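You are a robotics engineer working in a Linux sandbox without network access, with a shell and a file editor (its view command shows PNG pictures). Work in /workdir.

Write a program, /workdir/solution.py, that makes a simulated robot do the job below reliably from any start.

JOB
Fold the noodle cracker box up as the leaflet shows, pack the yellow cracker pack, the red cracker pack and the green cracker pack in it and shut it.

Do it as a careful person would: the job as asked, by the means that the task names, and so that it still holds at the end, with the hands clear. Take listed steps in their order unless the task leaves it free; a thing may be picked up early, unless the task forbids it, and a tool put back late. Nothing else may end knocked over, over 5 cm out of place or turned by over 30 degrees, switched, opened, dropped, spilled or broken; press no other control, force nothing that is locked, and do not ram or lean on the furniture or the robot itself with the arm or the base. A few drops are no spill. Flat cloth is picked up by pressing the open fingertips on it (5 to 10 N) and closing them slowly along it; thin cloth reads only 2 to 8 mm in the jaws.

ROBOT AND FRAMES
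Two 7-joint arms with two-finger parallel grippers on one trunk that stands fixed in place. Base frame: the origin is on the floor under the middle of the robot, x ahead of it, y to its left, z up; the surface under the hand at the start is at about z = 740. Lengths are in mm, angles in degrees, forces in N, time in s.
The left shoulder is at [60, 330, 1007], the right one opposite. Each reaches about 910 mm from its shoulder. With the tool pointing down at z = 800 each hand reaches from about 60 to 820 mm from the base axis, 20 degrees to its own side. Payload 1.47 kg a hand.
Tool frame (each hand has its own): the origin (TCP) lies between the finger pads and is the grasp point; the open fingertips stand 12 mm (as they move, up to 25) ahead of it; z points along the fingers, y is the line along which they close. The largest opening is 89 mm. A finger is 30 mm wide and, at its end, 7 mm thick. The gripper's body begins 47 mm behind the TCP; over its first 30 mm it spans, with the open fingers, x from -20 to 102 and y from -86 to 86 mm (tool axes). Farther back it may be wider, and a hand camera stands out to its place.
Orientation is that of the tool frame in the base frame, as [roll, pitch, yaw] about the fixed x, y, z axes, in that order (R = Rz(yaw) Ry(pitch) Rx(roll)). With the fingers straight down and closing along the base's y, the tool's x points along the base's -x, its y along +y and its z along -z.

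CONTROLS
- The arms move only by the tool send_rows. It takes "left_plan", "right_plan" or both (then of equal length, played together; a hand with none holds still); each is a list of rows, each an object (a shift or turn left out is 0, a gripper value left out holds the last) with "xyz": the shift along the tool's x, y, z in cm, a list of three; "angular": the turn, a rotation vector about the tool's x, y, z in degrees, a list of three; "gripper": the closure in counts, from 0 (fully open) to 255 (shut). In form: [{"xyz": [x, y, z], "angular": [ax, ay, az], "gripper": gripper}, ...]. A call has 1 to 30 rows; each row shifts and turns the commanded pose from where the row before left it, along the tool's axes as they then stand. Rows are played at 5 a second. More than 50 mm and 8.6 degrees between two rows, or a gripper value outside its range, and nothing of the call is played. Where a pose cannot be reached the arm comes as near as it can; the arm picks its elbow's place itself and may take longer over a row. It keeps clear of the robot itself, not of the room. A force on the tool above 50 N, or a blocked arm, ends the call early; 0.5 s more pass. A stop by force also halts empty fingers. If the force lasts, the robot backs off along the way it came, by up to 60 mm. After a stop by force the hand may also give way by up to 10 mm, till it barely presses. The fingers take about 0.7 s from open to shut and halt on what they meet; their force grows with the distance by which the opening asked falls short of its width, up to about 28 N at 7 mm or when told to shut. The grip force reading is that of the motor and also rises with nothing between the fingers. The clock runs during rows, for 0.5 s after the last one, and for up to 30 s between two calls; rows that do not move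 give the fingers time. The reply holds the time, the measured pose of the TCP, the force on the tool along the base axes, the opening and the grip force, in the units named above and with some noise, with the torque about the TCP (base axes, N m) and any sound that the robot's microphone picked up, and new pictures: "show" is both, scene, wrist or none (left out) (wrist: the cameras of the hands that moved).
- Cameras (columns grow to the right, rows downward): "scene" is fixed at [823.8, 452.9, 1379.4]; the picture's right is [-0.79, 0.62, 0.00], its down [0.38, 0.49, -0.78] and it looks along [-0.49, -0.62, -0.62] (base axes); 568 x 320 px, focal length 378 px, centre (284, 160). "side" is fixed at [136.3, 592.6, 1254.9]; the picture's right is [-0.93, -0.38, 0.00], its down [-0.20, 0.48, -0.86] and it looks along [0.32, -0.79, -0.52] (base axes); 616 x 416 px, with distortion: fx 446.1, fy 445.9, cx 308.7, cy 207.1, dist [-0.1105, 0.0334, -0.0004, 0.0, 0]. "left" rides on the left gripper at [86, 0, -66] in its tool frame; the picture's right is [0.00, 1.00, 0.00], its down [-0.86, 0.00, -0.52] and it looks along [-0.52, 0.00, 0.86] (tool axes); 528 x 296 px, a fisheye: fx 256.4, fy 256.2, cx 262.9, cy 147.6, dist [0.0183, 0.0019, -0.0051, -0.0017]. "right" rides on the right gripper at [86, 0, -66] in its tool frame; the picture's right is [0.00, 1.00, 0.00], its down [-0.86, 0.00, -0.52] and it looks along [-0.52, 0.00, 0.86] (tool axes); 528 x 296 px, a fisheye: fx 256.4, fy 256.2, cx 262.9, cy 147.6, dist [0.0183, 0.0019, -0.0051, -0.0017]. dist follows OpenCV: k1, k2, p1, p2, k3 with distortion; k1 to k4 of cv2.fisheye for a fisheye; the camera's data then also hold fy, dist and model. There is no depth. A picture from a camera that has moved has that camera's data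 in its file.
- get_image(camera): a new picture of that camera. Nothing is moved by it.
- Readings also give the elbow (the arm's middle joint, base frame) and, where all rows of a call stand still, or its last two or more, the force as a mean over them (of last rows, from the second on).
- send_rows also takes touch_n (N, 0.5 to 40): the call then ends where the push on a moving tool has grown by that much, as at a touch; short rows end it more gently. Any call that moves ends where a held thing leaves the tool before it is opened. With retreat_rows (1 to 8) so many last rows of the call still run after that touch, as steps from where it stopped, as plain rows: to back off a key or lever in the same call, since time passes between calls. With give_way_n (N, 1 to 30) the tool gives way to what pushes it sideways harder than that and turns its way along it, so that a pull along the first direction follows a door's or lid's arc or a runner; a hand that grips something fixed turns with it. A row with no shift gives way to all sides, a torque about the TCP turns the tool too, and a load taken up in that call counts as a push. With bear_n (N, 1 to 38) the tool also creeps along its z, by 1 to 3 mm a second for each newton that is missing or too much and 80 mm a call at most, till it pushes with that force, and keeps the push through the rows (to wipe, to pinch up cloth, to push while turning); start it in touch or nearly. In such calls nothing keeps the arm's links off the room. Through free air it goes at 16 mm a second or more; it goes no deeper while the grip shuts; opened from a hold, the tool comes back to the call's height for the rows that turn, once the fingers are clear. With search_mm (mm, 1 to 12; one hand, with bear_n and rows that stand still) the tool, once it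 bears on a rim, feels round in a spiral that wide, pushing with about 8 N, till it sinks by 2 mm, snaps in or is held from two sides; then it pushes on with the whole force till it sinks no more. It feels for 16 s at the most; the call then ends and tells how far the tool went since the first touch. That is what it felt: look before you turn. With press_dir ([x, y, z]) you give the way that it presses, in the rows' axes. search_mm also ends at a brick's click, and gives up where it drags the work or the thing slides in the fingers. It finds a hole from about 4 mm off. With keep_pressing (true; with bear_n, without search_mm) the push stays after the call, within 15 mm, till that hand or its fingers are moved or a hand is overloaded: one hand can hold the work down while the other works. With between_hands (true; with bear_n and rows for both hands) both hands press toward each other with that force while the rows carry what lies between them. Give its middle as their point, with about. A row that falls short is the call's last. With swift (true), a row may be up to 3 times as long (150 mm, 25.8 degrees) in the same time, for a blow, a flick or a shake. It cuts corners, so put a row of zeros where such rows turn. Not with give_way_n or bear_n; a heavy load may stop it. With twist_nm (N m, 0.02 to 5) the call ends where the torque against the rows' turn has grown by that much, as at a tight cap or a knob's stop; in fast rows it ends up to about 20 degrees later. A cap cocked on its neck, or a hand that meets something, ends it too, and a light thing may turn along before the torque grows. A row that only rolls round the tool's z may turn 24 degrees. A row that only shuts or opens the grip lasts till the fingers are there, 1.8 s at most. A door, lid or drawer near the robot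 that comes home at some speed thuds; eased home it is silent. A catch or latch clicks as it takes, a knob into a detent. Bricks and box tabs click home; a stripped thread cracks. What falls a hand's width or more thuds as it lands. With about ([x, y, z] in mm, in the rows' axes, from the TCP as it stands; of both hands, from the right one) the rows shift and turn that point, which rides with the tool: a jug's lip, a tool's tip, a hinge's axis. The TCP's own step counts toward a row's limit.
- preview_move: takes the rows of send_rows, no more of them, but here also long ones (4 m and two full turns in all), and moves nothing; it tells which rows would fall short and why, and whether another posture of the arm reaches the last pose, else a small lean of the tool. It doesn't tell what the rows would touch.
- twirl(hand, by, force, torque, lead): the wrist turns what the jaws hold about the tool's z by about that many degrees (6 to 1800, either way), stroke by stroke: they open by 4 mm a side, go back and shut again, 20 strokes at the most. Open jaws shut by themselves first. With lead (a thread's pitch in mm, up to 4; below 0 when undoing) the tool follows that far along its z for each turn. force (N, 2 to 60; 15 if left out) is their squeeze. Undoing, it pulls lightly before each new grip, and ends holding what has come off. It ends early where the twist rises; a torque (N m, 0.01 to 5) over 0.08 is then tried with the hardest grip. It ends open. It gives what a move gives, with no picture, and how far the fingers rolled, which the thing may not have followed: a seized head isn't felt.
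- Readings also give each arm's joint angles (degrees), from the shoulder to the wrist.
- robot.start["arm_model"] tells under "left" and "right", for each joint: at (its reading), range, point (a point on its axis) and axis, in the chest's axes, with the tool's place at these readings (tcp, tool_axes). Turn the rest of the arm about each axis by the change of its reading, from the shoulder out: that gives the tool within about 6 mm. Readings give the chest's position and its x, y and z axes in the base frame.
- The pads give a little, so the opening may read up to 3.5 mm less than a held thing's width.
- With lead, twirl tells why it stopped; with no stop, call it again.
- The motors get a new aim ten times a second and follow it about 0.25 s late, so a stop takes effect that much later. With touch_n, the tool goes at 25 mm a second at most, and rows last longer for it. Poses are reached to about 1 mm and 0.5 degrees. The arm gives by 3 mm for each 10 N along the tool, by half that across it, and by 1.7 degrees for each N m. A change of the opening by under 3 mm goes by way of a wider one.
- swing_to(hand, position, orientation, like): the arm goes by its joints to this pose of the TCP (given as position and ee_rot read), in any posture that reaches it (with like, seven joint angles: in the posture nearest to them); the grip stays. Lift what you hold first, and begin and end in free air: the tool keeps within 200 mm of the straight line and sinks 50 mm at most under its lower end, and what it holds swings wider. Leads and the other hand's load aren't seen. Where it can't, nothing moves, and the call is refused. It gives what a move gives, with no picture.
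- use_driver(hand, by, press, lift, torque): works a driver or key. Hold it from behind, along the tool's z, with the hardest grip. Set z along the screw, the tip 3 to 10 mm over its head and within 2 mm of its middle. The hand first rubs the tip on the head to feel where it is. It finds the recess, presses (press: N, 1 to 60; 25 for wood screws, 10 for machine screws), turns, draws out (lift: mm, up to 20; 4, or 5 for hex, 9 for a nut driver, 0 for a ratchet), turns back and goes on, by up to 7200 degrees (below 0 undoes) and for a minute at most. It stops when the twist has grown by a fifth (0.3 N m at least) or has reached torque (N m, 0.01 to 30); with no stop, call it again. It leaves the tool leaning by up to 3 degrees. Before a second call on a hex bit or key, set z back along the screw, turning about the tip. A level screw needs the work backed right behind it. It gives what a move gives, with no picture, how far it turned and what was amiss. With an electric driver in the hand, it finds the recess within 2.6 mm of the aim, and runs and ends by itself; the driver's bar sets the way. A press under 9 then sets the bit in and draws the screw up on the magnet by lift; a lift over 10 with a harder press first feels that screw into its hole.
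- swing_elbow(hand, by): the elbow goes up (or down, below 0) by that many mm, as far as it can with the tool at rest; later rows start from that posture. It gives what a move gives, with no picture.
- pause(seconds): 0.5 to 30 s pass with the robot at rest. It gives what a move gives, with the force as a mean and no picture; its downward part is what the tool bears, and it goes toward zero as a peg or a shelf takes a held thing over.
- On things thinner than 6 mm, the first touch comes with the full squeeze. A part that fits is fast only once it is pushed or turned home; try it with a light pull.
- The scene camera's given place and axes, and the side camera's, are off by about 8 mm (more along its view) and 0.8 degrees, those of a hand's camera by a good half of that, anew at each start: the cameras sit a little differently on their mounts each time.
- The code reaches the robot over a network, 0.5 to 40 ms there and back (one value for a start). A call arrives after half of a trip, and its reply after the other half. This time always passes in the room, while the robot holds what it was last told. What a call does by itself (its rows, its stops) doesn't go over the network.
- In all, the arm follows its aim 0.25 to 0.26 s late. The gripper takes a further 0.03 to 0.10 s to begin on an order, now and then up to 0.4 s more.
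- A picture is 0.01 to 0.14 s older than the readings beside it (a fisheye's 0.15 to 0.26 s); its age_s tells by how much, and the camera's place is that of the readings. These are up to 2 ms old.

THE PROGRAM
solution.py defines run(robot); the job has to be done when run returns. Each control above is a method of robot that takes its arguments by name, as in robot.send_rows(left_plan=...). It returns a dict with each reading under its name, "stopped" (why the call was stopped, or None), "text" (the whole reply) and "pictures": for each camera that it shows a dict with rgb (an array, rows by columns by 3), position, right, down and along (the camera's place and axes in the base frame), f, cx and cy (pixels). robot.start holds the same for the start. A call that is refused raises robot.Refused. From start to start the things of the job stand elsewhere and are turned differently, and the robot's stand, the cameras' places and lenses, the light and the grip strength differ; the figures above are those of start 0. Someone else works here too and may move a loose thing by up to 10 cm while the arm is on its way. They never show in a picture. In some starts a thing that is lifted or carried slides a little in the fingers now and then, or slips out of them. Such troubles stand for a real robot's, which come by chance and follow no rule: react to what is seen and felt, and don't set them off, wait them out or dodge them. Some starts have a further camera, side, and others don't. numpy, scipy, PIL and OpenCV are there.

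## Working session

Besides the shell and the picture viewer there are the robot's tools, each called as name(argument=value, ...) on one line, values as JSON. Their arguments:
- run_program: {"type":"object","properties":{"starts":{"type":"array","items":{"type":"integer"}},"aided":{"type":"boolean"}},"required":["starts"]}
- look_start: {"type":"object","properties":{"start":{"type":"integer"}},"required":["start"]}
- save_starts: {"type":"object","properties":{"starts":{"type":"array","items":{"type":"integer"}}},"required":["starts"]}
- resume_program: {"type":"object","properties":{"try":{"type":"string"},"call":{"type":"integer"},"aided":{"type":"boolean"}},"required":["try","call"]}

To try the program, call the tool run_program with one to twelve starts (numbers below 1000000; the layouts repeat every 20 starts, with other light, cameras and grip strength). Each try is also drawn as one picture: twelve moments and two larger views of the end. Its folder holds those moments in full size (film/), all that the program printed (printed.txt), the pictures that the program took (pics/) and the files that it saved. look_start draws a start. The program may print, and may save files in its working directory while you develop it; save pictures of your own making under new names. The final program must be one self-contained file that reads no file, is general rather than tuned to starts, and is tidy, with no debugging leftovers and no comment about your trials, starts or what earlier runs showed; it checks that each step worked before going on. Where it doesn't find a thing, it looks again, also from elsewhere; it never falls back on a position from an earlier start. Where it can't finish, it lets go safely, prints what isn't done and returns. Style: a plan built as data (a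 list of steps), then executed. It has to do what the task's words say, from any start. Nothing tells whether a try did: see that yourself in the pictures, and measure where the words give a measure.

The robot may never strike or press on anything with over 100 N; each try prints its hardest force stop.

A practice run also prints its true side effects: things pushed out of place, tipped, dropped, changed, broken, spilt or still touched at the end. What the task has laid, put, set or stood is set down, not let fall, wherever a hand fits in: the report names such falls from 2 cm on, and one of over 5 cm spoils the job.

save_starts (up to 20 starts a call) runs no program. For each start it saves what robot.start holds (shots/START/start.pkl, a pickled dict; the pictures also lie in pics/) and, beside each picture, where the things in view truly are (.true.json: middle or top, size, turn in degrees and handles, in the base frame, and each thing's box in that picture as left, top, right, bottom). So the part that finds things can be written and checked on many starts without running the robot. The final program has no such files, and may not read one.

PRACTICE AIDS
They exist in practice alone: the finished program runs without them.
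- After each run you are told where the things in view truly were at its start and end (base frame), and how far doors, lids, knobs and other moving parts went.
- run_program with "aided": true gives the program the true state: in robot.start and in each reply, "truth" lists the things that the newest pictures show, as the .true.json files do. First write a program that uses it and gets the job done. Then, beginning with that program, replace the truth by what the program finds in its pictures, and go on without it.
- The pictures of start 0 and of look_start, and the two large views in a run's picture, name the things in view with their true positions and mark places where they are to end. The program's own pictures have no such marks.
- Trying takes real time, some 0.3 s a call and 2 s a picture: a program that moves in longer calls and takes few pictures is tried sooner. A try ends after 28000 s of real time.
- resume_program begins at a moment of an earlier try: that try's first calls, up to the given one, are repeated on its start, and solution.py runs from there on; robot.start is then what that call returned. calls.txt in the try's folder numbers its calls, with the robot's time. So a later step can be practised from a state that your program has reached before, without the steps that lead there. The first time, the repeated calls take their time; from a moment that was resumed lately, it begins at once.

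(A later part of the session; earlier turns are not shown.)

```bash
cd /workdir; sed -n 1,345p src/f_job.py
```

```text
# --------------------------------------------------------------- the job

# Places of the middle of the box at which both hands reach what they have to: x, heading.
WORK_X, WORK_HEADING = 385, 5
SHUTTING_PLACE = (372, 58)
PACK_Y = -2

SURVEY = {
    'left': (down(300, 210, 310, 180), [27, -41, 0, 134, 0, 87, -153]),
    'right': (down(290, -200, 310, 180), [29, -42, 0, 135, 0, 87, -150]),
}
PACK_LOOKOUTS = [(300, 210, 310, 180), (430, 130, 290, 180), (420, 150, 290, 0), (440, 0, 290, -90)]
BLANK_LOOKOUTS = [(290, -200, 310, 180), (380, -260, 300, 180), (400, -300, 300, -90)]
CALIBRATION = {
    'right': [(0, -120, 190, 90), (50, -110, 190, 0), (10, -170, 170, -70), (-60, -150, 210, -140)],
    'left': [(-80, 30, 210, -170), (-30, 20, 200, -90), (30, 50, 170, 0), (-30, 60, 170, 80)],
}
TOP_LOOKOUT = down(-90, 10, 170, 170, 88)
LID_LOOKOUT = down(-70, -110, 240, 160, 88)
LOCKED_FRONT = {'near side': 90.5, 'far side': 90, 'near front ear': 90, 'far front ear': 90,
                'front wall': 89.5, 'wall top': 79, 'inner wall': 100}


def check(condition, complaint):
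    if not condition:
        raise Trouble(complaint)


def side_of(name):
    return -1 if name.startswith('near') else 1


def front_pad(y, z, lean, width):
    """The left hand astride the front wall, the end of its outer pad at y and z."""
    return pad_pose(vec(40, y, z), ori(0, (0, lean)), width, -Y)


def on_lid(back_wall, lid, along, inside):
    """The point so far along the lid and so far off its inner face, at these folds."""
    slope = back_wall + lid
    return vec(0, -FRONT_Y - WALL * cos(back_wall) - along * cos(slope) + inside * sin(slope),
               CARD / 2 + WALL * sin(back_wall) + along * sin(slope) + inside * cos(slope))


class Job:
    """What is known of the box and the packs, and the steps that work on them."""

    def __init__(self, robot):
        self.arms = Arms(robot)
        self.mounts = dict.fromkeys(HANDS)
        self.folds = dict.fromkeys(PANELS, 0.0)
        self.seen = self.folds  # the folds as the last picture showed them
        self.loose = set()      # the folds that may change by themselves
        self.station = None     # where the box ought to be
        self.holding = None     # how a hand holds the box now
        self.locked = False
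        self.headroom = 100
        self.packs = {}
        self.board = [BOARD_COLOUR] * 10    # the board's colours as the left camera has shown them

    # ---- looking

    def view(self, hand):
        """A picture; the left camera, which looks for the packs, has its colours balanced on the blank."""
        view = self.arms.view(hand, self.mounts[hand])
        if hand == 'left':
            if not any(self.folds.values()):
                self.board.extend(board_colours(view, self.arms.frame))
            view.gains = BOARD_COLOUR / np.median(self.board, axis=0)
        return view

    def in_base(self, x, y, height, camera):
        return self.arms.from_base(down(x, y, self.arms.frame.origin[2] + height, camera))

    def find_box(self, hand, lookout, *unsure):
        """Find the box anew, and the folds it is unsure of; a surprise is looked at from higher up."""
        self.loose.update(unsure)
        for higher in (0, 50, 100):
            self.arms.travel(hand, shifted(lookout, Z * higher), self.headroom, settle=1)
            fit = measure_box(self.view(hand), self.arms.frame, self.folds, sorted(self.loose), unsure)
            if fit.share < (0.5 if higher == 100 else 0.6) or fit.count < 40:
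                continue
            moved, self.arms.frame = fit.frame.gap(self.arms.frame), fit.frame
            if moved < 16 or higher == 100:
                self.seen = fit.folds
                self.folds.update({fold: fit.folds[fold] for name in unsure for fold in other_folds(name)[0]})
                return
        raise Trouble('the box is not to be seen')

    def look(self, hand, lookout, *unsure):
        self.find_box(hand, lookout, *unsure)
        check(self.arms.frame.gap(self.station) < 45, 'the box has been moved')

    def check_fold(self, name, least):
        check(self.folds[name] >= least, f'the {name} stands at {self.folds[name]:.0f} degrees only')

    def slope(self):
        return self.folds['back wall'] + self.folds['lid']

    def search_packs(self, colours):
        """Look over the whole table, from one lookout after the other."""
        missing = list(colours)
        for lookout in PACK_LOOKOUTS:
            self.arms.travel('left', self.in_base(*lookout), 250, settle=1)
            view = self.view('left')
            for colour in list(missing):
                place = find_pack(view, colour, vec(450, 80, self.arms.frame.origin[2]), 330)
                if place:
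                    self.packs[colour] = place
                    missing.remove(colour)
            if not missing:
                return
        raise Trouble(f'the {missing[0]} pack is not to be seen')

    def see_pack(self, view, colour, reach):
        """Find a pack anew near its last place, on the table or in the box."""
        place = find_pack(view, colour, self.packs[colour].origin, reach)
        if place:
            x, y, z = self.arms.frame.from_base(place.origin)
            floor = CARD if abs(x) < SIDE_X and abs(y) < FRONT_Y else 0
            self.packs[colour] = fit_pack(view, colour, place.moved(0, 0, floor - z, 0))[0]
        return bool(place)

    # ---- holding

    def withdraw(self, hand):
        """Open a hand that pinches and raise it; False if the arm cannot rise from there."""
        arms = self.arms
        if 1.5 < arms.width(hand) < 26 and arms.aimed(hand).tip[2] < self.headroom:
            arms.grip(hand, 28)
        try:
            arms.rise(hand, arms.aimed(hand).tip[2] + 30 * arms.pressing(hand))
            arms.rise(hand, self.headroom)
        except Trouble:
            return False
        return True

    def let_go(self):
        """Raise both hands clear of the box; one that is hemmed in goes toward its shoulder first."""
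        arms, self.holding = self.arms, None
        for hand in [hand for hand in ('right', 'left') if not self.withdraw(hand)]:
            if not self.withdraw(hand):
                pose = arms.aimed(hand)
                home = unit((arms.frame.from_base(SHOULDER[hand]) - pose.tip) * (1, 1, 0))
                arms.go(hand, shifted(pose, 50 * home))
                check(self.withdraw(hand), f'the {hand} hand cannot rise')

    def lower(self, hand, pose, complaint, touch=8):
        """Go down to the pose, unless the fingers meet something on the way."""
        arms = self.arms
        check(arms.go(hand, pose, touch=touch) or arms.actual(hand).tip[2] < pose.tip[2] + 2.5, complaint)

    def clear_hands(self):
        """Take the hands apart, and only then turn them."""
        self.let_go()
        ways = {}
        for hand, x, y, camera in (('left', 0, 130, 0), ('right', -20, -220, -90)):
            cameras = azimuth_and_lean(self.arms.aimed(hand).axes)[0], camera
            ways[hand] = [down(x, y, max(150, self.headroom), c) for c in cameras]
        self.arms.move(ways)
        self.arms.resync(*HANDS)

    def hold_down(self, hold, lookout, *unsure):
        """Have one hand press the board to the table while the other looks from its lookout."""
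        arms, hand = self.arms, hold.hand
        if self.holding != hold or not arms.pressing(hand):
            self.clear_hands()
            arms.travel(OTHER[hand], lookout, self.headroom)
            pose = down(hold.x, hold.y, 0, hold.camera, 0, hold.lean)
            pose = at_height(pose, CARD + 5 + abs(pose.axes[2, :2]) @ (14.5, 5))
            arms.travel(hand, at_height(pose, 65), self.headroom)
            self.lower(hand, pose, 'something is in the way of the holding hand')
            arms.reach(hand, pose)
            arms.keep_pressing(hand, 24)
            self.holding = hold
        self.look(OTHER[hand], lookout, *unsure)
        check(arms.pressing(hand) and np.linalg.norm(arms.actual(hand).tip[:2] - hold[1:3]) < 16,
              'the holding hand is not in its place')

    def pinch_front(self, x=0, lean=0):
        """Have the left hand hold the box by its finished front wall."""
        if self.holding == x:
            return
        self.clear_hands()
        self.find_box('left', down(x + 30, 110, 135, 0, 30))
        pose = down(x, 83, 27 if self.headroom > 200 else 18, 0, 28, (lean, 0))
        self.arms.reach('left', at_height(pose, 62))
        self.lower('left', pose, 'the fingers do not fit over the front wall')
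        self.arms.grip('left', 6.5, settle=3)
        self.arms.resync('left')
        check(7.3 < self.arms.width('left') < 15, 'the front wall is not in the fingers')
        self.holding = x

    def pinch_side(self):
        """Have the left hand hold the box by its near side, which stands."""
        self.clear_hands()
        pose = down(-SIDE_X, 20, 22, 90, 44)
        self.arms.travel('left', at_height(pose, 62), self.headroom)
        self.lower('left', pose, 'the fingers do not fit over the side')
        self.arms.grip('left', 0, settle=3)
        check(self.arms.width('left') > 1.5, 'the side is not in the fingers')

    # ---- moving the box

    def move_box(self):
        """Bring the box to its station."""
        for _ in range(3):
            if self.arms.frame.gap(self.station) < 12:
                return
            if self.locked:
                self.pinch_front()
                self.carry_box()
            elif self.folds['near side'] > 60:
                self.pinch_side()
                self.carry_box()
            else:
                self.slide_blank()
        check(self.arms.frame.gap(self.station) < 25, 'the box cannot be brought to its place')

    def slide_blank(self):
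        """Catch the flat blank by two notches in its outline, and slide it along the table.

        The right hand feels for the table.  The left one hovers: its notch may lie beyond the edge.
        """
        arms, heights = self.arms, dict.fromkeys(HANDS, 3.0)

        def notches(gap, lift=0):
            return {'left': [down(-113 - gap, 149.7 + gap, heights['left'] + lift, 0)],
                    'right': [down(127 + 2 * gap, -154.2 - gap, heights['right'] + lift, 126.6)]}

        self.let_go()
        arms.move(notches(10, self.headroom))
        arms.move(notches(10, 5), step=25, settle=1)
        arms.resync(*HANDS)
        for _ in range(8):
            arms.move(notches(10), step=2)
            missing, table = 4 - arms.force('right')[2], arms.actual('right').tip[2]
            above = arms.actual('left').tip[2] - table - 0.2 - max(arms.force('left')[2] - 1, 0) / 2.2
            if missing < 1.5 and abs(above) < 0.6:
                break
            heights['right'] -= missing / 2.2
            heights['left'] -= above + missing / 2.2 * (missing > 3)
            check(max(arms.force(hand)[2] for hand in HANDS) < 14, 'a finger stands on the blank')
        check(missing < 1.5 and abs(table) < 2, 'the fingertips do not find the table')
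        arms.move(notches(-1.5), step=4)
        start = arms.frame
        shift, turned = self.station.origin - start.origin, wrap(self.station.heading - start.heading)
        ways = {hand: [] for hand in HANDS}
        for part in np.linspace(0, 1, 7)[1:]:
            arms.frame = start.moved(*shift[:2] * part, 0, turned * part)
            for hand, (pose,) in notches(-1.5).items():
                ways[hand].append(arms.to_base(pose))
        arms.move({hand: map(arms.from_base, way) for hand, way in ways.items()}, step=10, sweep=2.5)
        arms.move(notches(1, 4), step=4)
        arms.move(notches(1, self.headroom))
        arms.resync(*HANDS)
        arms.travel('left', down(0, 130, 150, 0), self.headroom)
        self.find_box('right', down(0, -120, 190, 90))

    def carry_box(self):
        """Take the box to its station with the left hand, which pinches a wall."""
        pose, self.arms.frame = self.arms.aimed('left'), Frame(
            *self.station.origin[:2], self.arms.frame.origin[2], self.station.heading)
        self.arms.go('left', pose, step=15, sweep=3)
        self.let_go()
        self.find_box('left', down(30, 110, 135, 0, 30))

    def free_y(self, front):
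        """How far to the left the box may stand with this much room before the packs."""
        axes = Frame(WORK_X, 0, 0, WORK_HEADING)
        rim = [(x, y, 0) for x in np.linspace(-62, 62, 9) for y in (-26, 26)]
        points = axes.from_base(np.vstack([pack.to_base(rim) for pack in self.packs.values()]))
        return min(points[abs(points[:, 0]) < 125, 1], default=1000) - front

    def set_station(self, x, y):
        self.station = Frame(x, y, self.arms.frame.origin[2], WORK_HEADING)
        self.move_box()

    # ---- the steps

    def find_blank(self):
        self.arms.frame = Frame(0, 0, TABLE, 0)
        for hand, (pose, joints) in SURVEY.items():
            self.arms.swing(hand, pose, joints)
        for lookout in BLANK_LOOKOUTS:
            self.arms.travel('right', self.in_base(*lookout), 250, settle=1)
            view = self.view('right')
            frame = search_box(view, Frame(430, -180, TABLE, 0), self.folds, 240, range(0, 360, 6))
            fit = measure_box(view, frame, self.folds, (), ())
            if fit.share > 0.5 and fit.count > 100:
                self.arms.frame = Frame(*fit.frame.origin, wrap(fit.frame.heading))
                return
        raise Trouble('the blank is not to be seen')

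    def survey(self):
        self.find_blank()
        self.search_packs(PACK_COLOURS)

    def place_blank(self):
        self.set_station(WORK_X, np.clip(self.free_y(226), -240, -100))

    def calibrate(self):
        """The flat blank, seen from several sides, tells how each camera sits on its hand."""
        views = []
        self.arms.travel('left', down(0, 130, 150, 0), self.headroom)
        for hand, lookouts in CALIBRATION.items():
            for lookout in lookouts:
                self.arms.travel(hand, down(*lookout), self.headroom, settle=1)
                views.append(self.view(hand))
            self.clear_hands()
        mounts = dict.fromkeys(HANDS)
        fit = fit_box(views, self.arms.frame, self.folds, {}, mounts, (14, 9, 6, 4, 2.5, 2.5, 2))
        check(fit.share > 0.75, 'the pictures of the blank do not agree')
        self.mounts, self.arms.frame = mounts, fit.frame

    def fold_panel(self, name):
        """Lift a panel that lies on the table, and crease it."""
        lift, hinge = LIFTS[name], Hinge(self.arms, name)
        lookout = down(*(hinge.point + hinge.out * 25)[:2], 125, lift.camera, 70)
        self.hold_down(lift.hold, lookout, *self.loose & {name})
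        angle = self.folds[name] if self.folds[name] > 20 else 0
        for tries in range(4):
            if angle > 6:
                break
            check(tries < 3, f'the {name} does not come up')
            self.folds[name] = angle = hinge.pry()
            self.hold_down(lift.hold, lookout)
        self.loose.add(name)
        hinge.stand_up(angle)
        hinge.fold_over()
        self.folds[name] = lift.rest
        ears = [ear for ear, panel in PANELS.items() if panel.parent == name]
        self.folds.update(dict.fromkeys(ears, -35))
        self.loose.update(ears)
        self.look(hinge.hand, lookout, name)
        self.check_fold(name, lift.least)

    def fold_ear(self, name):
        """One finger backs the side wall while the other sweeps the ear round and squeezes it."""
        sign, end = side_of(name), PANELS[name].out
        hand, lookout = 'left' if end[1] > 0 else 'right', down(sign * 105, end[1] * 140, 125, 0, 60)
        if hand == 'left':
            self.hold_down(FLOOR_HOLD, lookout)
        else:
```

```bash
cd /workdir; sed -n 345,670p src/f_job.py; cat src/g_plan.py; cat dev/wrap.py
```

```text
        else:
            self.pinch_front()
            self.look(hand, lookout)
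        wall = np.clip(self.folds[PANELS[name].parent], 80, 92)
        up, inward = vec(sign * cos(wall), 0, sin(wall)), vec(-sign * sin(wall), 0, cos(wall))
        backing = vec(sign * SIDE_X, 0, CARD / 2) + end * (EAR_Y - 25)

        def pose(angle, width, height, gap=0, tilt=4):
            pad = backing - inward * (2 + gap + 15 * cos(angle)) + up * height
            across = end * cos(angle) + (inward * cos(tilt) + up * sin(tilt)) * sin(angle)
            return Pose(pad + across * width / 2,
                        ori(sign * end[1] * angle, (sign * (90 - wall + tilt), 0)), width)

        self.arms.reach(hand, pose(-50, 58, 85, 5), pose(-50, 58, 60, 5))
        self.arms.go(hand, pose(-50, 58, 12, 5), pose(-25, 56, 10, 3), pose(0, 57, 8), pose(20, 58, 8),
                     pose(45, 56, 8), pose(70, 44, 14), pose(90, 14, 20, -1, 0), step=12, settle=3)
        self.arms.go(hand, pose(90, 18, 40, 1, 0), pose(90, 18, 85, 1, 0), step=20)
        self.folds[name] = 88
        self.look(hand, lookout, name)
        self.check_fold(name, 72)

    def raise_front_wall(self):
        """Pull the front wall up by the inner wall, which stands on it like a handle."""
        lookout = down(20, 150, 125, 0, 60)
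        self.hold_down(FLOOR_HOLD, lookout)

        def pose(angle, width):
            lean, radius = angle / 3, INNER_Y - FRONT_Y
            return down(0, FRONT_Y + radius * cos(angle) - 18 * sin(lean),
                        CARD / 2 + radius * sin(angle) + 18 * cos(lean), 0, width, (0, -lean))

        self.arms.reach('left', down(0, 150, 75, 0, 60), down(0, 148, 19.5, 0, 60), step=20)
        self.arms.go('left', pose(0, 30), pose(0, 0), step=4, settle=2)
        check(self.arms.width('left') > 1.5, 'the inner wall is not in the fingers')
        self.arms.go('left', *[pose(angle, 0) for angle in (10, 20, 30, 40, 50, 60, 45, 30)],
                     pose(30, 70), step=8, settle=2)
        self.folds.update({'front wall': 24, 'inner wall': 67})
        self.look('left', lookout, 'front wall')
        self.check_fold('front wall', 12)

    def square_side(self, name):
        """Push a side wall upright, so that the inner wall can pass over its ear."""
        out = X * side_of(name)

        def pose(reach, height):
            return pad_pose(out * (SIDE_X + reach) + (0, 40, height), ori(90, 3 * out[:2]), 60, -out)

        self.arms.travel('left', pose(22, 90), self.headroom)
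        self.arms.go('left', pose(22, 34), pose(4, 34), pose(-2, 34), step=12, settle=2)
        self.arms.go('left', pose(15, 34), pose(15, 90), step=20)

    def roll_inner_wall(self):
        """The outer finger holds the front wall up; the inner one takes the inner wall round."""
        arms, angle, radius = self.arms, self.folds['front wall'], INNER_Y - FRONT_Y
        behind = FRONT_Y + radius * cos(angle) + 10
        low = min(radius * sin(angle) - 6, 36)
        arms.travel('left', front_pad(behind + 2, 75, 3, 70), self.headroom)
        arms.reach('left', front_pad(behind, low, 3, 70), step=15)
        way = [front_pad(FRONT_Y + radius * cos(t), radius * sin(t) - 9, 3, 70)
               for t in (28, 36, 44, 52) if t > angle]
        arms.go('left', *way, front_pad(min(108, behind), 37, 3, 70), front_pad(90.5, 36, 3, 70),
                front_pad(91.5, 36, 52, 70), step=8)
        for height, lean, width in ((36.3, 49, 46.5), (39.4, 40, 40.8), (39.9, 28, 37.5), (36.7, 16, 34.2),
                                    (31, 6, 30.9), (26, 0, 27.5), (21, 0, 22), (18, 0, 17), (17, 0, 13.4)):
            arms.go('left', front_pad(89, height, lean, width), step=4, sweep=5)
            check(arms.force('left')[2] < 22, 'the inner wall jams on an ear')
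        arms.go('left', front_pad(89, 16, 0, 10), front_pad(83, 16, 0, 0), settle=3)
        for height in (11, 10, 9, 8):
            arms.go('left', front_pad(83, height, 0, 0), step=2, settle=8)
            if arms.width('left') < 13:
                return
        raise Trouble('the inner wall does not close on the ears')

    def press_tabs_home(self):
        """The right hand presses the wall top flat while the left one guides the inner wall."""
        arms, self.holding = self.arms, None
        arms.rise('right', 35)
        arms.rise('right', 95)
        arms.resync('left')
        guide = arms.aimed('left')
        thumb = down(-66, guide.tip[1] + 2.5, 56.5, 90, 0, (-18, 6))
        arms.go('right', down(-40, -110, 100, -90), down(-80, -90, 100, 90))
        arms.reach('right', shifted(thumb, (-14, -45, 22)), shifted(thumb, Z * 7))
        arms.go('right', thumb, step=3)
        arms.heard, depth = '', 0

        def press(width):
            nonlocal depth
            depth += np.clip((42 - np.linalg.norm(arms.force('right'))) / 5, -1, 3)
            arms.move({'left': [at_height(guide, max(guide.tip[2] - 0.8 * depth, 4))._replace(width=width)],
                       'right': [shifted(thumb, vec(-0.2, -0.3, -1) * depth)]}, step=2, settle=1)

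        for width in [7.5] * 8 + [0] * 3 + [7.5] * 2:
            press(width)
            if 'click' in arms.heard:
                break
        for _ in range(3):
            press(13)
        arms.pause(2)
        arms.go('right', thumb, shifted(thumb, (-10, -45, 6)), down(-80, -110, 100, 90), step=20)
        return 'click' in arms.heard

    def lock_front_wall(self):
        lookout = down(20, 150, 125, 0, 60)
        self.hold_down(FLOOR_HOLD, lookout, 'front wall')
        for name in ('near side', 'far side'):
            if self.seen[name] < 88:
                self.square_side(name)
        unlocked = {**self.folds, 'front wall': 52, 'wall top': 25, 'inner wall': 80}, set(self.loose)
        try:
            self.roll_inner_wall()
            clicked = self.press_tabs_home()
            self.let_go()
            self.folds.update(LOCKED_FRONT)
            self.loose -= set(LOCKED_FRONT)
            self.look('left', lookout, 'front wall')
            check(self.folds['front wall'] > (70 if clicked else 78), 'the tabs are not in their slots')
        except Trouble:
            self.folds, self.loose = unlocked
            raise
        self.folds.update(LOCKED_FRONT)
        self.loose -= set(LOCKED_FRONT)
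        self.locked = True

    def make_room_for_lid(self):
        self.arms.travel('left', self.in_base(*PACK_LOOKOUTS[1]), 250, settle=1)
        view = self.view('left')
        for colour in PACK_COLOURS:
            self.see_pack(view, colour, 120)
        self.set_station(WORK_X + 7, np.clip(self.free_y(124), -140, -50))

    def raise_back_wall(self):
        """Swing the back wall up and crease the lid, holding them by the near wing."""
        arms = self.arms
        self.pinch_front(52, 25)
        self.look('right', down(-105, -190, 130 if self.headroom < 200 else 230, 90, 70))

        def pose(back_wall, lid, width):
            tip = on_lid(back_wall, lid, 75, 16) - X * (LID_X + 8 * (width > 50))
            return Pose(tip, ori(90, (0, back_wall + lid - 35)), width)

        start = self.folds['back wall'], self.folds['lid']
        above = on_lid(*start, 75, 70) - on_lid(*start, 75, 16)
        arms.reach('right', shifted(pose(*start, 70), above), pose(*start, 70), step=20)
        arms.go('right', pose(*start, 30), pose(*start, 0), step=3, settle=3)
        check(arms.width('right') > 1.5, 'the wing is not in the fingers')
        self.headroom = 240
        self.folds.update({'back wall': 34, 'lid': 21})
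        self.loose.update(('back wall', 'lid'))
        way = [pose(angle, start[1] * (90 - angle) / 90, 0) for angle in range(10, 91, 10) if angle > start[0]]
        arms.go('right', *way, step=12, settle=5)
        arms.go('right', *[pose(angle, 92 - angle, 0) for angle in (80, 70, 60, 50, 42, 36)],
                step=10, settle=10)
        arms.go('right', pose(42, 46, 0), pose(47, 30, 0), step=12)
        arms.go('right', pose(47, 30, 30), pose(47, 30, 70), step=5, settle=2)
        arms.go('right', shifted(pose(47, 30, 70), (0, 45, 25)))
        self.let_go()
        self.look('right', LID_LOOKOUT, 'lid')
        check(self.slope() > 42, 'the lid does not stay up')

    def over_pack(self, colour, height, width):
        """The left hand above a pack, its camera as nearly toward the box as the wrist allows."""
        pack = self.packs[colour]
        middle = outward('left', down(*pack.origin, 0))
        camera = min((c for c in (pack.heading, pack.heading + 180) if abs(wrap(c - middle)) < 160),
                     key=lambda c: abs(wrap(c + 100)))
        return self.arms.from_base(down(*pack.origin + Z * height, camera, width))

    def look_at_packs(self, colours):
        """The places of these packs in the box, as x, y and turn."""
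        self.arms.travel('left', down(0, PACK_Y, 125, -90, 70), 110, settle=1)
        view, places = self.view('left'), []
        for colour in colours:
            check(self.see_pack(view, colour, 60), f'the {colour} pack does not lie in the box')
            x, y, _ = self.arms.frame.from_base(self.packs[colour].origin)
            places.append((x, y, wrap(self.packs[colour].heading - self.arms.frame.heading - 90, 180)))
        return places

    def pick_pack(self, colour, grip):
        """Take a pack with the fingertips this high up its sides; gives the pose it was taken in."""
        arms, height = self.arms, 135
        for _ in range(6):
            expected = self.packs[colour]
            arms.travel('left', self.over_pack(colour, height, 62), 60, settle=1)
            if not self.see_pack(self.view('left'), colour, 120):
                self.search_packs([colour])
            if np.linalg.norm(self.packs[colour].origin - expected.origin) > 25:
                height = 135
            elif height > 60:
                height = 55
            else:
                break
        arms.reach('left', self.over_pack(colour, 31, 62))
        self.lower('left', self.over_pack(colour, 14, 62), f'the fingers do not fit over the {colour} pack', 6)
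        arms.grip('left', 55)
        arms.go('left', self.over_pack(colour, grip, 55), touch=6)
        arms.grip('left', 44, settle=4)
        pose = arms.aimed('left')
        if not 47 < arms.width('left') < 56:
            arms.grip('left', 70)
            raise Trouble(f'the {colour} pack is not in the fingers')
        return pose

    def set_down(self, pose):
        """Lower what the left hand holds till it lies, and let go of it."""
        arms = self.arms
        if not arms.go('left', shifted(pose, Z * 6), touch=8, carrying=True):
            check(arms.actual('left').tip[2] < pose.tip[2] + 14, 'the pack does not go in')
        arms.go('left', shifted(pose, -Z), step=2, touch=4, carrying=True)
        arms.grip('left', 57, settle=3)
        arms.rise('left', 70)

    def carry_pack(self, colour, taken, slot):
        """Carry the pack low, lift it over the wall, and see how it lies in the fingers."""
        arms = self.arms
        over, way = shifted(slot, Z * 53), [shifted(taken, Z * 27)]
        if taken.tip[1] > 215:
            part = (taken.tip[1] - 190) / (taken.tip[1] - slot.tip[1])
            way.append(over._replace(tip=way[0].tip + (slot.tip - taken.tip) * (part, part, 0)))
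        arms.go('left', *way, at_height(way[-1], over.tip[2]), over, step=25, settle=1, carrying=True)
        check(arms.width('left') > 47, f'the {colour} pack has slipped out')
        arms.resync('left')
        expected = Frame(*arms.frame.to_base((slot.tip[0], PACK_Y, CARD + 53)), arms.frame.heading + 90)
        place, share = fit_pack(self.view('left'), colour, expected)
        if share > 0.6:
            slid = arms.frame.from_base(place.origin)[1] - PACK_Y
            slot = shifted(slot, -Y * slid)
        arms.go('left', at_height(slot, over.tip[2]), carrying=True)
        self.set_down(slot)

    def put_pack(self, colour, x):
        arms = self.arms
        self.clear_hands()
        self.look('left', down(30, 110, 135, 0, 62))
        taken = self.pick_pack(colour, 11 if x == 0 else 7)
        grip = arms.to_base(taken).tip[2] - self.packs[colour].origin[2]
        try:
            self.carry_pack(colour, taken, down(x, PACK_Y, CARD + grip, -90, 44))
        except Trouble:
            if arms.width('left') > 47:
                arms.rise('left', taken.tip[2] + 62)
                arms.reach('left', at_height(taken, arms.aimed('left').tip[2]))
                self.set_down(taken)
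            raise
        self.packs[colour] = Frame(*arms.frame.to_base((x, PACK_Y, CARD)), arms.frame.heading + 90)
        (at_x, at_y, turned), = self.look_at_packs([colour])
        check(abs(at_x - x) < 9 and abs(at_y - PACK_Y) < 7 and abs(turned) < 7,
              f'the {colour} pack lies askew')

    def spread_packs(self, *colours):
        """Open the fingers between two packs, to make room for the third."""
        arms = self.arms
        self.look('left', down(30, 110, 135, 0, 62))
        places = self.look_at_packs(colours)
        pose = down(np.mean([x for x, _, _ in places]), PACK_Y, 14, -90)
        arms.reach('left', at_height(pose, 60), at_height(pose, 30))
        self.lower('left', pose, 'the fingers do not fit between the packs')
        arms.go('left', *[down(0, PACK_Y, 14, -90, width) for width in (20, 35, 45, 52, 58)], settle=3)
        places = self.look_at_packs(colours)
        check(all(abs(x) > 60 for x, _, _ in places), 'the packs are not far enough apart')

    def bring_box_forward(self):
        self.set_station(*SHUTTING_PLACE)

    def tuck_wings(self):
        """Both hands squeeze the wings in, and take the lid down by them."""
        arms, start = self.arms, (self.folds['back wall'], self.folds['lid'])

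        def both(*stages, **options):
            ways = {hand: [] for hand in HANDS}
            for back_wall, lid, x, inside, shift in stages:
                for hand, sign in zip(HANDS, (1, -1)):
                    lean = np.interp(back_wall + lid, (60, 110), (5, 13))
                    beside = vec(sign * (x + 14.5 * cos(lean)), 0, -14.5 * sin(lean))
                    tip = on_lid(back_wall, lid, 125, inside) + beside + shift
                    ways[hand].append(Pose(tip, ori(180, (sign * lean, 0)), 0))
            arms.move(ways, **options)

        ahead = on_lid(*start, 125, 18)[1] + 60
        arms.travel('left', down(100, 60, self.headroom, 0), self.headroom)
        arms.travel('left', down(140, ahead + 10, 205, 180), 205)
        both((*start, 135, 18, (0, 55, 20)), settle=1)
        arms.resync(*HANDS)
        both((*start, 131, 18, 0), step=20)
        both((*start, 117, 18, 0), (*start, 107, 21, 0), (*start, 94.5, 23, 0), step=5, settle=2)
        check(arms.force('left')[0] > 2.5 and arms.force('right')[0] < -2.5, 'the wings are not between the hands')
        both(*[(back_wall, lid, 94.5, 23, Y * lead) for back_wall, lid, lead in (
            (42, 38, 0), (48, 50, 0), (57, 51, 0), (65, 52, 0), (74, 53, 0), (82, 54, 1),
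            (90, 56, 2), (90, 64, 3), (90, 71, 3), (90, 78, 3)) if back_wall + lid > sum(start)], step=6)
        both((90, 78, 102, 23, Y * 3), (90, 78, 125, 23, (0, 3, 5)), (90, 78, 130, 23, (0, 3, 60)), step=10)
        self.folds.update({'back wall': 90, 'lid': 80, 'near wing': 89, 'far wing': 89,
                           'near back ear': 90, 'far back ear': 90})
        self.loose = {'back wall', 'lid'}
        arms.travel('left', down(100, 150, 200, 180), 200)

    def shut_lid(self):
        arms, lookout = self.arms, TOP_LOOKOUT
        self.clear_hands()
        self.look('right', LID_LOOKOUT, 'lid')
        if self.slope() < 155:
            self.tuck_wings()
        self.headroom = 150
        self.look('right', lookout, 'lid')
        self.check_fold('lid', 68)
        arms.travel('right', down(-20, 45, 110, 180), self.headroom)
        check(arms.go('right', down(-20, 45, 49.5, 180), step=5, settle=5, touch=20)
              or arms.actual('right').tip[2] < 53, 'something keeps the lid from shutting')
        self.folds['lid'] = 90
        self.look('right', lookout, 'lid')
        self.check_fold('lid', 86)

    def firm_front_wall(self):
        """Press the wall top flat once more, since the fingers have held the box by it."""
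        pose = down(0, FRONT_Y - 1, 57, 0)
        self.clear_hands()
        self.arms.reach('left', at_height(pose, 110), pose, step=20)
        self.arms.keep_pressing('left', 38)
        self.arms.pause(8)
        self.let_go()
        self.look('left', down(70, 60, 150, 0, 70), 'far wing')
        self.clear_hands()
        self.look('right', TOP_LOOKOUT, 'near wing')
        for name, least in (('lid', 84), ('near wing', 75), ('far wing', 75)):
            check(self.seen[name] > least, f'the {name} has sprung out')

# --------------------------------------------------------------- the plan

PLAN = [
    ('find the blank and the packs', Job.survey),
    ('slide the blank to where both hands reach it', Job.place_blank),
    ('calibrate the hand cameras', Job.calibrate),
    ('fold up the near side', Job.fold_panel, 'near side'),
    ('fold up the far side', Job.fold_panel, 'far side'),
    ('turn in the far front ear', Job.fold_ear, 'far front ear'),
    ('turn in the near front ear', Job.fold_ear, 'near front ear'),
    ('crease the inner wall', Job.fold_panel, 'inner wall'),
    ('raise the front wall', Job.raise_front_wall),
    ('fold the inner wall over the ears and lock its tabs', Job.lock_front_wall),
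    ('move the box to where both hands reach the lid', Job.make_room_for_lid),
    ('turn in the near back ear', Job.fold_ear, 'near back ear'),
    ('turn in the far back ear', Job.fold_ear, 'far back ear'),
    ('crease the far wing', Job.fold_panel, 'far wing'),
    ('crease the near wing', Job.fold_panel, 'near wing'),
    ('crease the flap', Job.fold_panel, 'flap'),
    ('raise the back wall and the lid', Job.raise_back_wall),
    ('pack the yellow pack', Job.put_pack, 'yellow', -40),
    ('pack the red pack', Job.put_pack, 'red', 40),
    ('make room between them', Job.spread_packs, 'yellow', 'red'),
    ('pack the green pack', Job.put_pack, 'green', 0),
    ('move the box to where both hands reach the wings', Job.bring_box_forward),
    ('shut the lid with its wings and flap inside', Job.shut_lid),
    ('press the front wall firm', Job.firm_front_wall),
]
ATTEMPTS = 4


def attempt(job, goal, action, *arguments):
    """Do one step; after a trouble, let go, find the box again and start the step anew."""
    for tries in range(ATTEMPTS):
        try:
            if tries and job.station:
                job.clear_hands()
                job.find_box('left', down(30, 80, 190, 0, 60))
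            if job.station and job.arms.frame.gap(job.station) > 30:
                job.move_box()
            action(job, *arguments)
            return True
        except Trouble as trouble:
            print(f'Could not {goal}: {trouble}.')
    return False


def run(robot):
    job, steps = Job(robot), list(PLAN)
    while steps and attempt(job, *steps[0]):
        steps.pop(0)
    try:
        job.let_go()
    except Trouble as trouble:
        print(f'Could not raise the hands: {trouble}.')
    print('Not done: ' + '; '.join(step[0] for step in steps) if steps else 'The box is packed and shut.')

# ======================= development wrapper =======================
import pickle, sys, traceback, time
np.set_printoptions(suppress=True, precision=1, linewidth=250)
_LOG = open('log.txt', 'a')
def say(*a): _LOG.write(' '.join(map(str, a)) + '\n'); _LOG.flush()
_TN = {'right side':'near side','left side':'far side','right front ear':'near front ear','left front ear':'far front ear','front wall':'front wall','wall top':'wall top','inner wall':'inner wall','right back ear':'near back ear','left back ear':'far back ear','back wall':'back wall','lid':'lid','right lid wing':'near wing','left lid wing':'far wing','lid flap':'flap'}
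_SH = dict(zip(_TN.values(), 'NS FS NFE FFE FW WT IW NBE FBE BW LID NW FWG FL'.split()))
class _D: n = 0; clock = 0; folds = {}; fresh = set(); frame = None; packs = {}; tilt = 0; views = []; job = None; states = {}; hist = []
def _take(rep):
    _D.clock = rep.get('clock', _D.clock); _D.fresh = set()
    for t in rep.get('truth') or []:
        n = t['name'].replace('noodle cracker box ', '')
        if n in _TN and 'now' in t: _D.folds[_TN[n]] = t['now']; _D.fresh.add(_TN[n])
        if t['name'] == 'noodle cracker box': _D.frame = Frame(*t['centre'][:2], 740, t['yaw'] % 360 - 180); _D.tilt = t['tilt']
        if t['name'].endswith('cracker pack'): _D.packs[t['name'].split()[0]] = (Frame(*t['centre'][:2], t['centre'][2] - 10, t['yaw']), t['tilt'])
def _where():
    f = [s for s in traceback.extract_stack() if s.name not in ('move','go','reach','call','rise','grip','travel','pause','_where','send','<lambda>','both','view','_view','_find_box','press')]
    return f"{f[-1].name[:11]}:{f[-1].lineno}"
def _truth(a):
    if not _D.frame: return ''
    return f" box{a.frame.from_base(_D.frame.origin)[:2]}{wrap(_D.frame.heading - a.frame.heading):.0f}" + (f"/{_D.tilt}" if _D.tilt else '') + ' ' + ' '.join(f"{_SH[k]}{'=' if k in _D.fresh else '?'}{_D.folds[k]:.0f}" for k in _SH if abs(_D.folds.get(k, 0)) > 0.6 and not (_D.job.locked and k in LOCKED_FRONT and k != 'wall top'))
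_call = Arms.call
def call(self, control, **kw):
    _call(self, control, **kw); _D.n += 1; r = self.reply; _take(r)
    hs = [h for h in HANDS if h + '_plan' in kw or kw.get('hand') == h] or HANDS
    line = f"{_D.n:3d} {_D.clock:4.0f} {_where():16s}" + ''.join(f" {h[0].upper()}{self.actual(h).tip} F{self.force(h)} w{self.width(h):.0f}" for h in hs) + _truth(self)
    for h in hs:
        q = np.array(r[h + '_joint angles']); m = np.minimum(q - [-175,-116,-175,-3,-175,-95,-175], [175,118,175,181,175,178,175] - q)
        if m.min() < 4: line += f' {h[0]}j{m.argmin() + 1}={q[m.argmin()]}'
        if control == 'swing_elbow' or (q[1] < -44 and abs(q[2]) < 90) or abs(q[5]) < 9: line += f' {h[0]}q{q[:6].round().astype(int)}'
    for k in r:
        if 'out of reach' in k and control != 'swing_elbow': line += ' REACH ' + k[:5] + str(r[k])[:90]
    if r.get('stopped'): line += ' STOP' + r['stopped'][10:70]
    if r.get('heard'): line += ' HEARD ' + r['heard']
    if r['right_elbow'][1] < -490 or r['left_elbow'][1] > 520: line += f" ELBOW {r['left_elbow'][1]:.0f} {r['right_elbow'][1]:.0f}"
    if control == 'swing_elbow' and 'ELBOW' not in line: return
    say(line)
Arms.call = call
_view0 = Arms.view
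class _R:
    def __init__(s, r): s.r = r; s.start = r.start; s.Refused = r.Refused
    def __getattr__(s, k): return getattr(s.r, k)
    def get_image(s, **kw):
        rep = s.r.get_image(**kw); _D.n += 1; _take(rep); return rep
def _view(self, hand, mount):
    v = _view0(self, hand, mount); j = _D.job
    p = dict(v.picture); p['rgb'] = cv2.imencode('.png', np.asarray(p['rgb']))[1]
    T = lambda f: f and (*f.origin, f.heading)
    _D.views.append(dict(n=_D.n, where=_where(), hand=hand, picture=p, blobs=v.blobs, mount=mount, frame=T(self.frame), folds=dict(j.folds), loose=sorted(j.loose), tframe=T(_D.frame), tfolds=dict(_D.folds), fresh=set(_D.fresh), tpacks={c: (T(f), t) for c, (f, t) in _D.packs.items()}, packs={c: T(f) for c, f in j.packs.items()}))
    return v
Arms.view = _view
_measure = measure_box
def measure_box(view, frame, folds, loose, unsure):
    t0 = time.time(); fit = _measure(view, frame, folds, loose, unsure); _D.views[-1]['unsure'] = unsure
    try: return _judge(view, frame, fit, loose, unsure, t0)
    except Exception: say('!! wrapper', traceback.format_exc()); return fit
def _judge(view, frame, fit, loose, unsure, t0):
    line = f"  V{len(_D.views) - 1} {view.hand[0]} share {fit.share:.2f} n{fit.count} {time.time() - t0:.1f}s"
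    bad = False
    if _D.frame:
        e = _D.frame.from_base(fit.frame.origin)[:2]; a = wrap(fit.frame.heading - _D.frame.heading); line += f" err{e}{a:.1f}"
        bad = np.abs(e).max() > (5 if view.calibrated else 14) or abs(a) > 2.5 or fit.share <= 0.5
    for name in loose:
        if name in unsure or name in ('back wall', 'lid') or (name.endswith(' side') and 'front wall' in unsure):
            t = _D.folds.get(name) if name in _D.fresh else None
            off = t is not None and abs(t - fit.folds[name]) > (12 if name == 'inner wall' else 7); bad |= off
            line += f" {_SH[name]}{'*' * (name in unsure)}{fit.folds[name]:.0f}" + (f"({t:.0f})" if t is not None else '') + '!' * bool(off)
    say(line + ' BAD' * bool(bad))
    if bad and CRUTCH:
        return Fit(Frame(*_D.frame.origin[:2], frame.origin[2], _D.frame.heading), {**fit.folds, **{k: _D.folds[k] for k in _D.fresh}}, 1, 100)
    return fit
_fit_pack = fit_pack; _depth = [0]
_find_pack = find_pack
def _pack_line(tag, colour, f, extra=''):
    t = _D.packs.get(colour)
    say(f"  V{len(_D.views) - 1} {tag} {colour} " + ('none' if not f else f"at{_D.job.arms.frame.from_base(f.origin)}" + (f" err{t[0].from_base(f.origin)}{wrap(f.heading - t[0].heading, 180):.1f} tilt{t[1]}" if t else '')) + extra)
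def find_pack(view, colour, middle, reach):
    _depth[0] += 1; f = _find_pack(view, colour, middle, reach); _depth[0] -= 1
    if not f or reach > 200: _pack_line('find', colour, f)
    return f
def fit_pack(view, colour, frame):
    f, s = _fit_pack(view, colour, frame)
    if not _depth[0]: _pack_line('fit', colour, f, f' share {s:.2f}')
    return f, s
def _state(j):
    T = lambda f: f and (*f.origin, f.heading)
    return dict(mounts=j.mounts, folds=dict(j.folds), loose=set(j.loose), station=T(j.station), holding=j.holding and tuple(j.holding) if isinstance(j.holding, tuple) else j.holding, locked=j.locked, headroom=j.headroom, packs={c: T(f) for c, f in j.packs.items()}, frame=T(j.arms.frame), aim={h: tuple(p) for h, p in j.arms.aim.items()}, pos=j.arms.reply['left_position'], q=j.arms.reply['right_joint angles'], n=_D.n, tfolds=dict(_D.folds))
def _restore(j, s):
    F = lambda t: t and Frame(*t)
    j.mounts, j.folds, j.loose, j.station, j.locked, j.headroom = s['mounts'], s['folds'], s['loose'], F(s['station']), s['locked'], s['headroom']
    j.holding = Hold(*s['holding']) if isinstance(s['holding'], tuple) else s['holding']
    j.packs = {c: F(t) for c, t in s['packs'].items()}; j.arms.frame = F(s['frame']); j.arms.aim = {h: Pose(*p) for h, p in s['aim'].items()}; _D.n = s['n']; _D.folds.update(s['tfolds'])
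def _save(): pickle.dump(dict(views=_D.views, states=_D.states), open('log.pkl', 'wb'))
_init = Job.__init__
def _job_init(self, robot):
    _init(self, _R(robot)); _D.job = self; _take(robot.start)
    if robot.start['clock'] > 1:
        import glob
        best = min(((np.abs(np.subtract(s['pos'], robot.start['left_position'])).sum() + np.abs(np.subtract(s['q'], robot.start['right_joint angles'])).sum(), k, i, s)
                    for i, f in enumerate(sorted(glob.glob(f'/workdir/runs/{RESUME}*/log.pkl'))) for k, s in pickle.load(open(f, 'rb'))['states'].items() if abs(s['clock'] - robot.start['clock']) < 8), key=lambda t: t[:3])
        _restore(self, best[3]); _take(robot.start); say('resumed at step', best[1], 'mismatch', best[0])
        PLAN[:] = [s for s in PLAN if _ALL.index(s) >= best[1]]
Job.__init__ = _job_init
_ALL = list(PLAN); PLAN[:] = PLAN[:LAST + 1]
_attempt = attempt
def attempt(job, goal, *rest):
    k = [s[0] for s in _ALL].index(goal); _D.states[k] = dict(_state(job), clock=_D.clock); _save()
    say(f"## {k} {goal} call {_D.n} t {_D.clock:.0f} frame {job.arms.frame.origin} {job.arms.frame.heading:.1f}" + _truth(job.arms))
    return _attempt(job, goal, *rest)
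_print = print
def print(*a): say('!!', *a)
_run = run
def run(robot):
    try: _run(robot)
    except Exception: say('!! CRASH', traceback.format_exc())
    try:
        j = _D.job; _D.states[LAST + 1] = dict(_state(j), clock=_D.clock); _save()
        say('## end', f'{_D.clock:.0f}', _truth(j.arms), {c: (j.arms.frame.from_base(f.origin), t) for c, (f, t) in _D.packs.items()}, 'mounts', j.mounts)
    except Exception: say('!! CRASH', traceback.format_exc())
```

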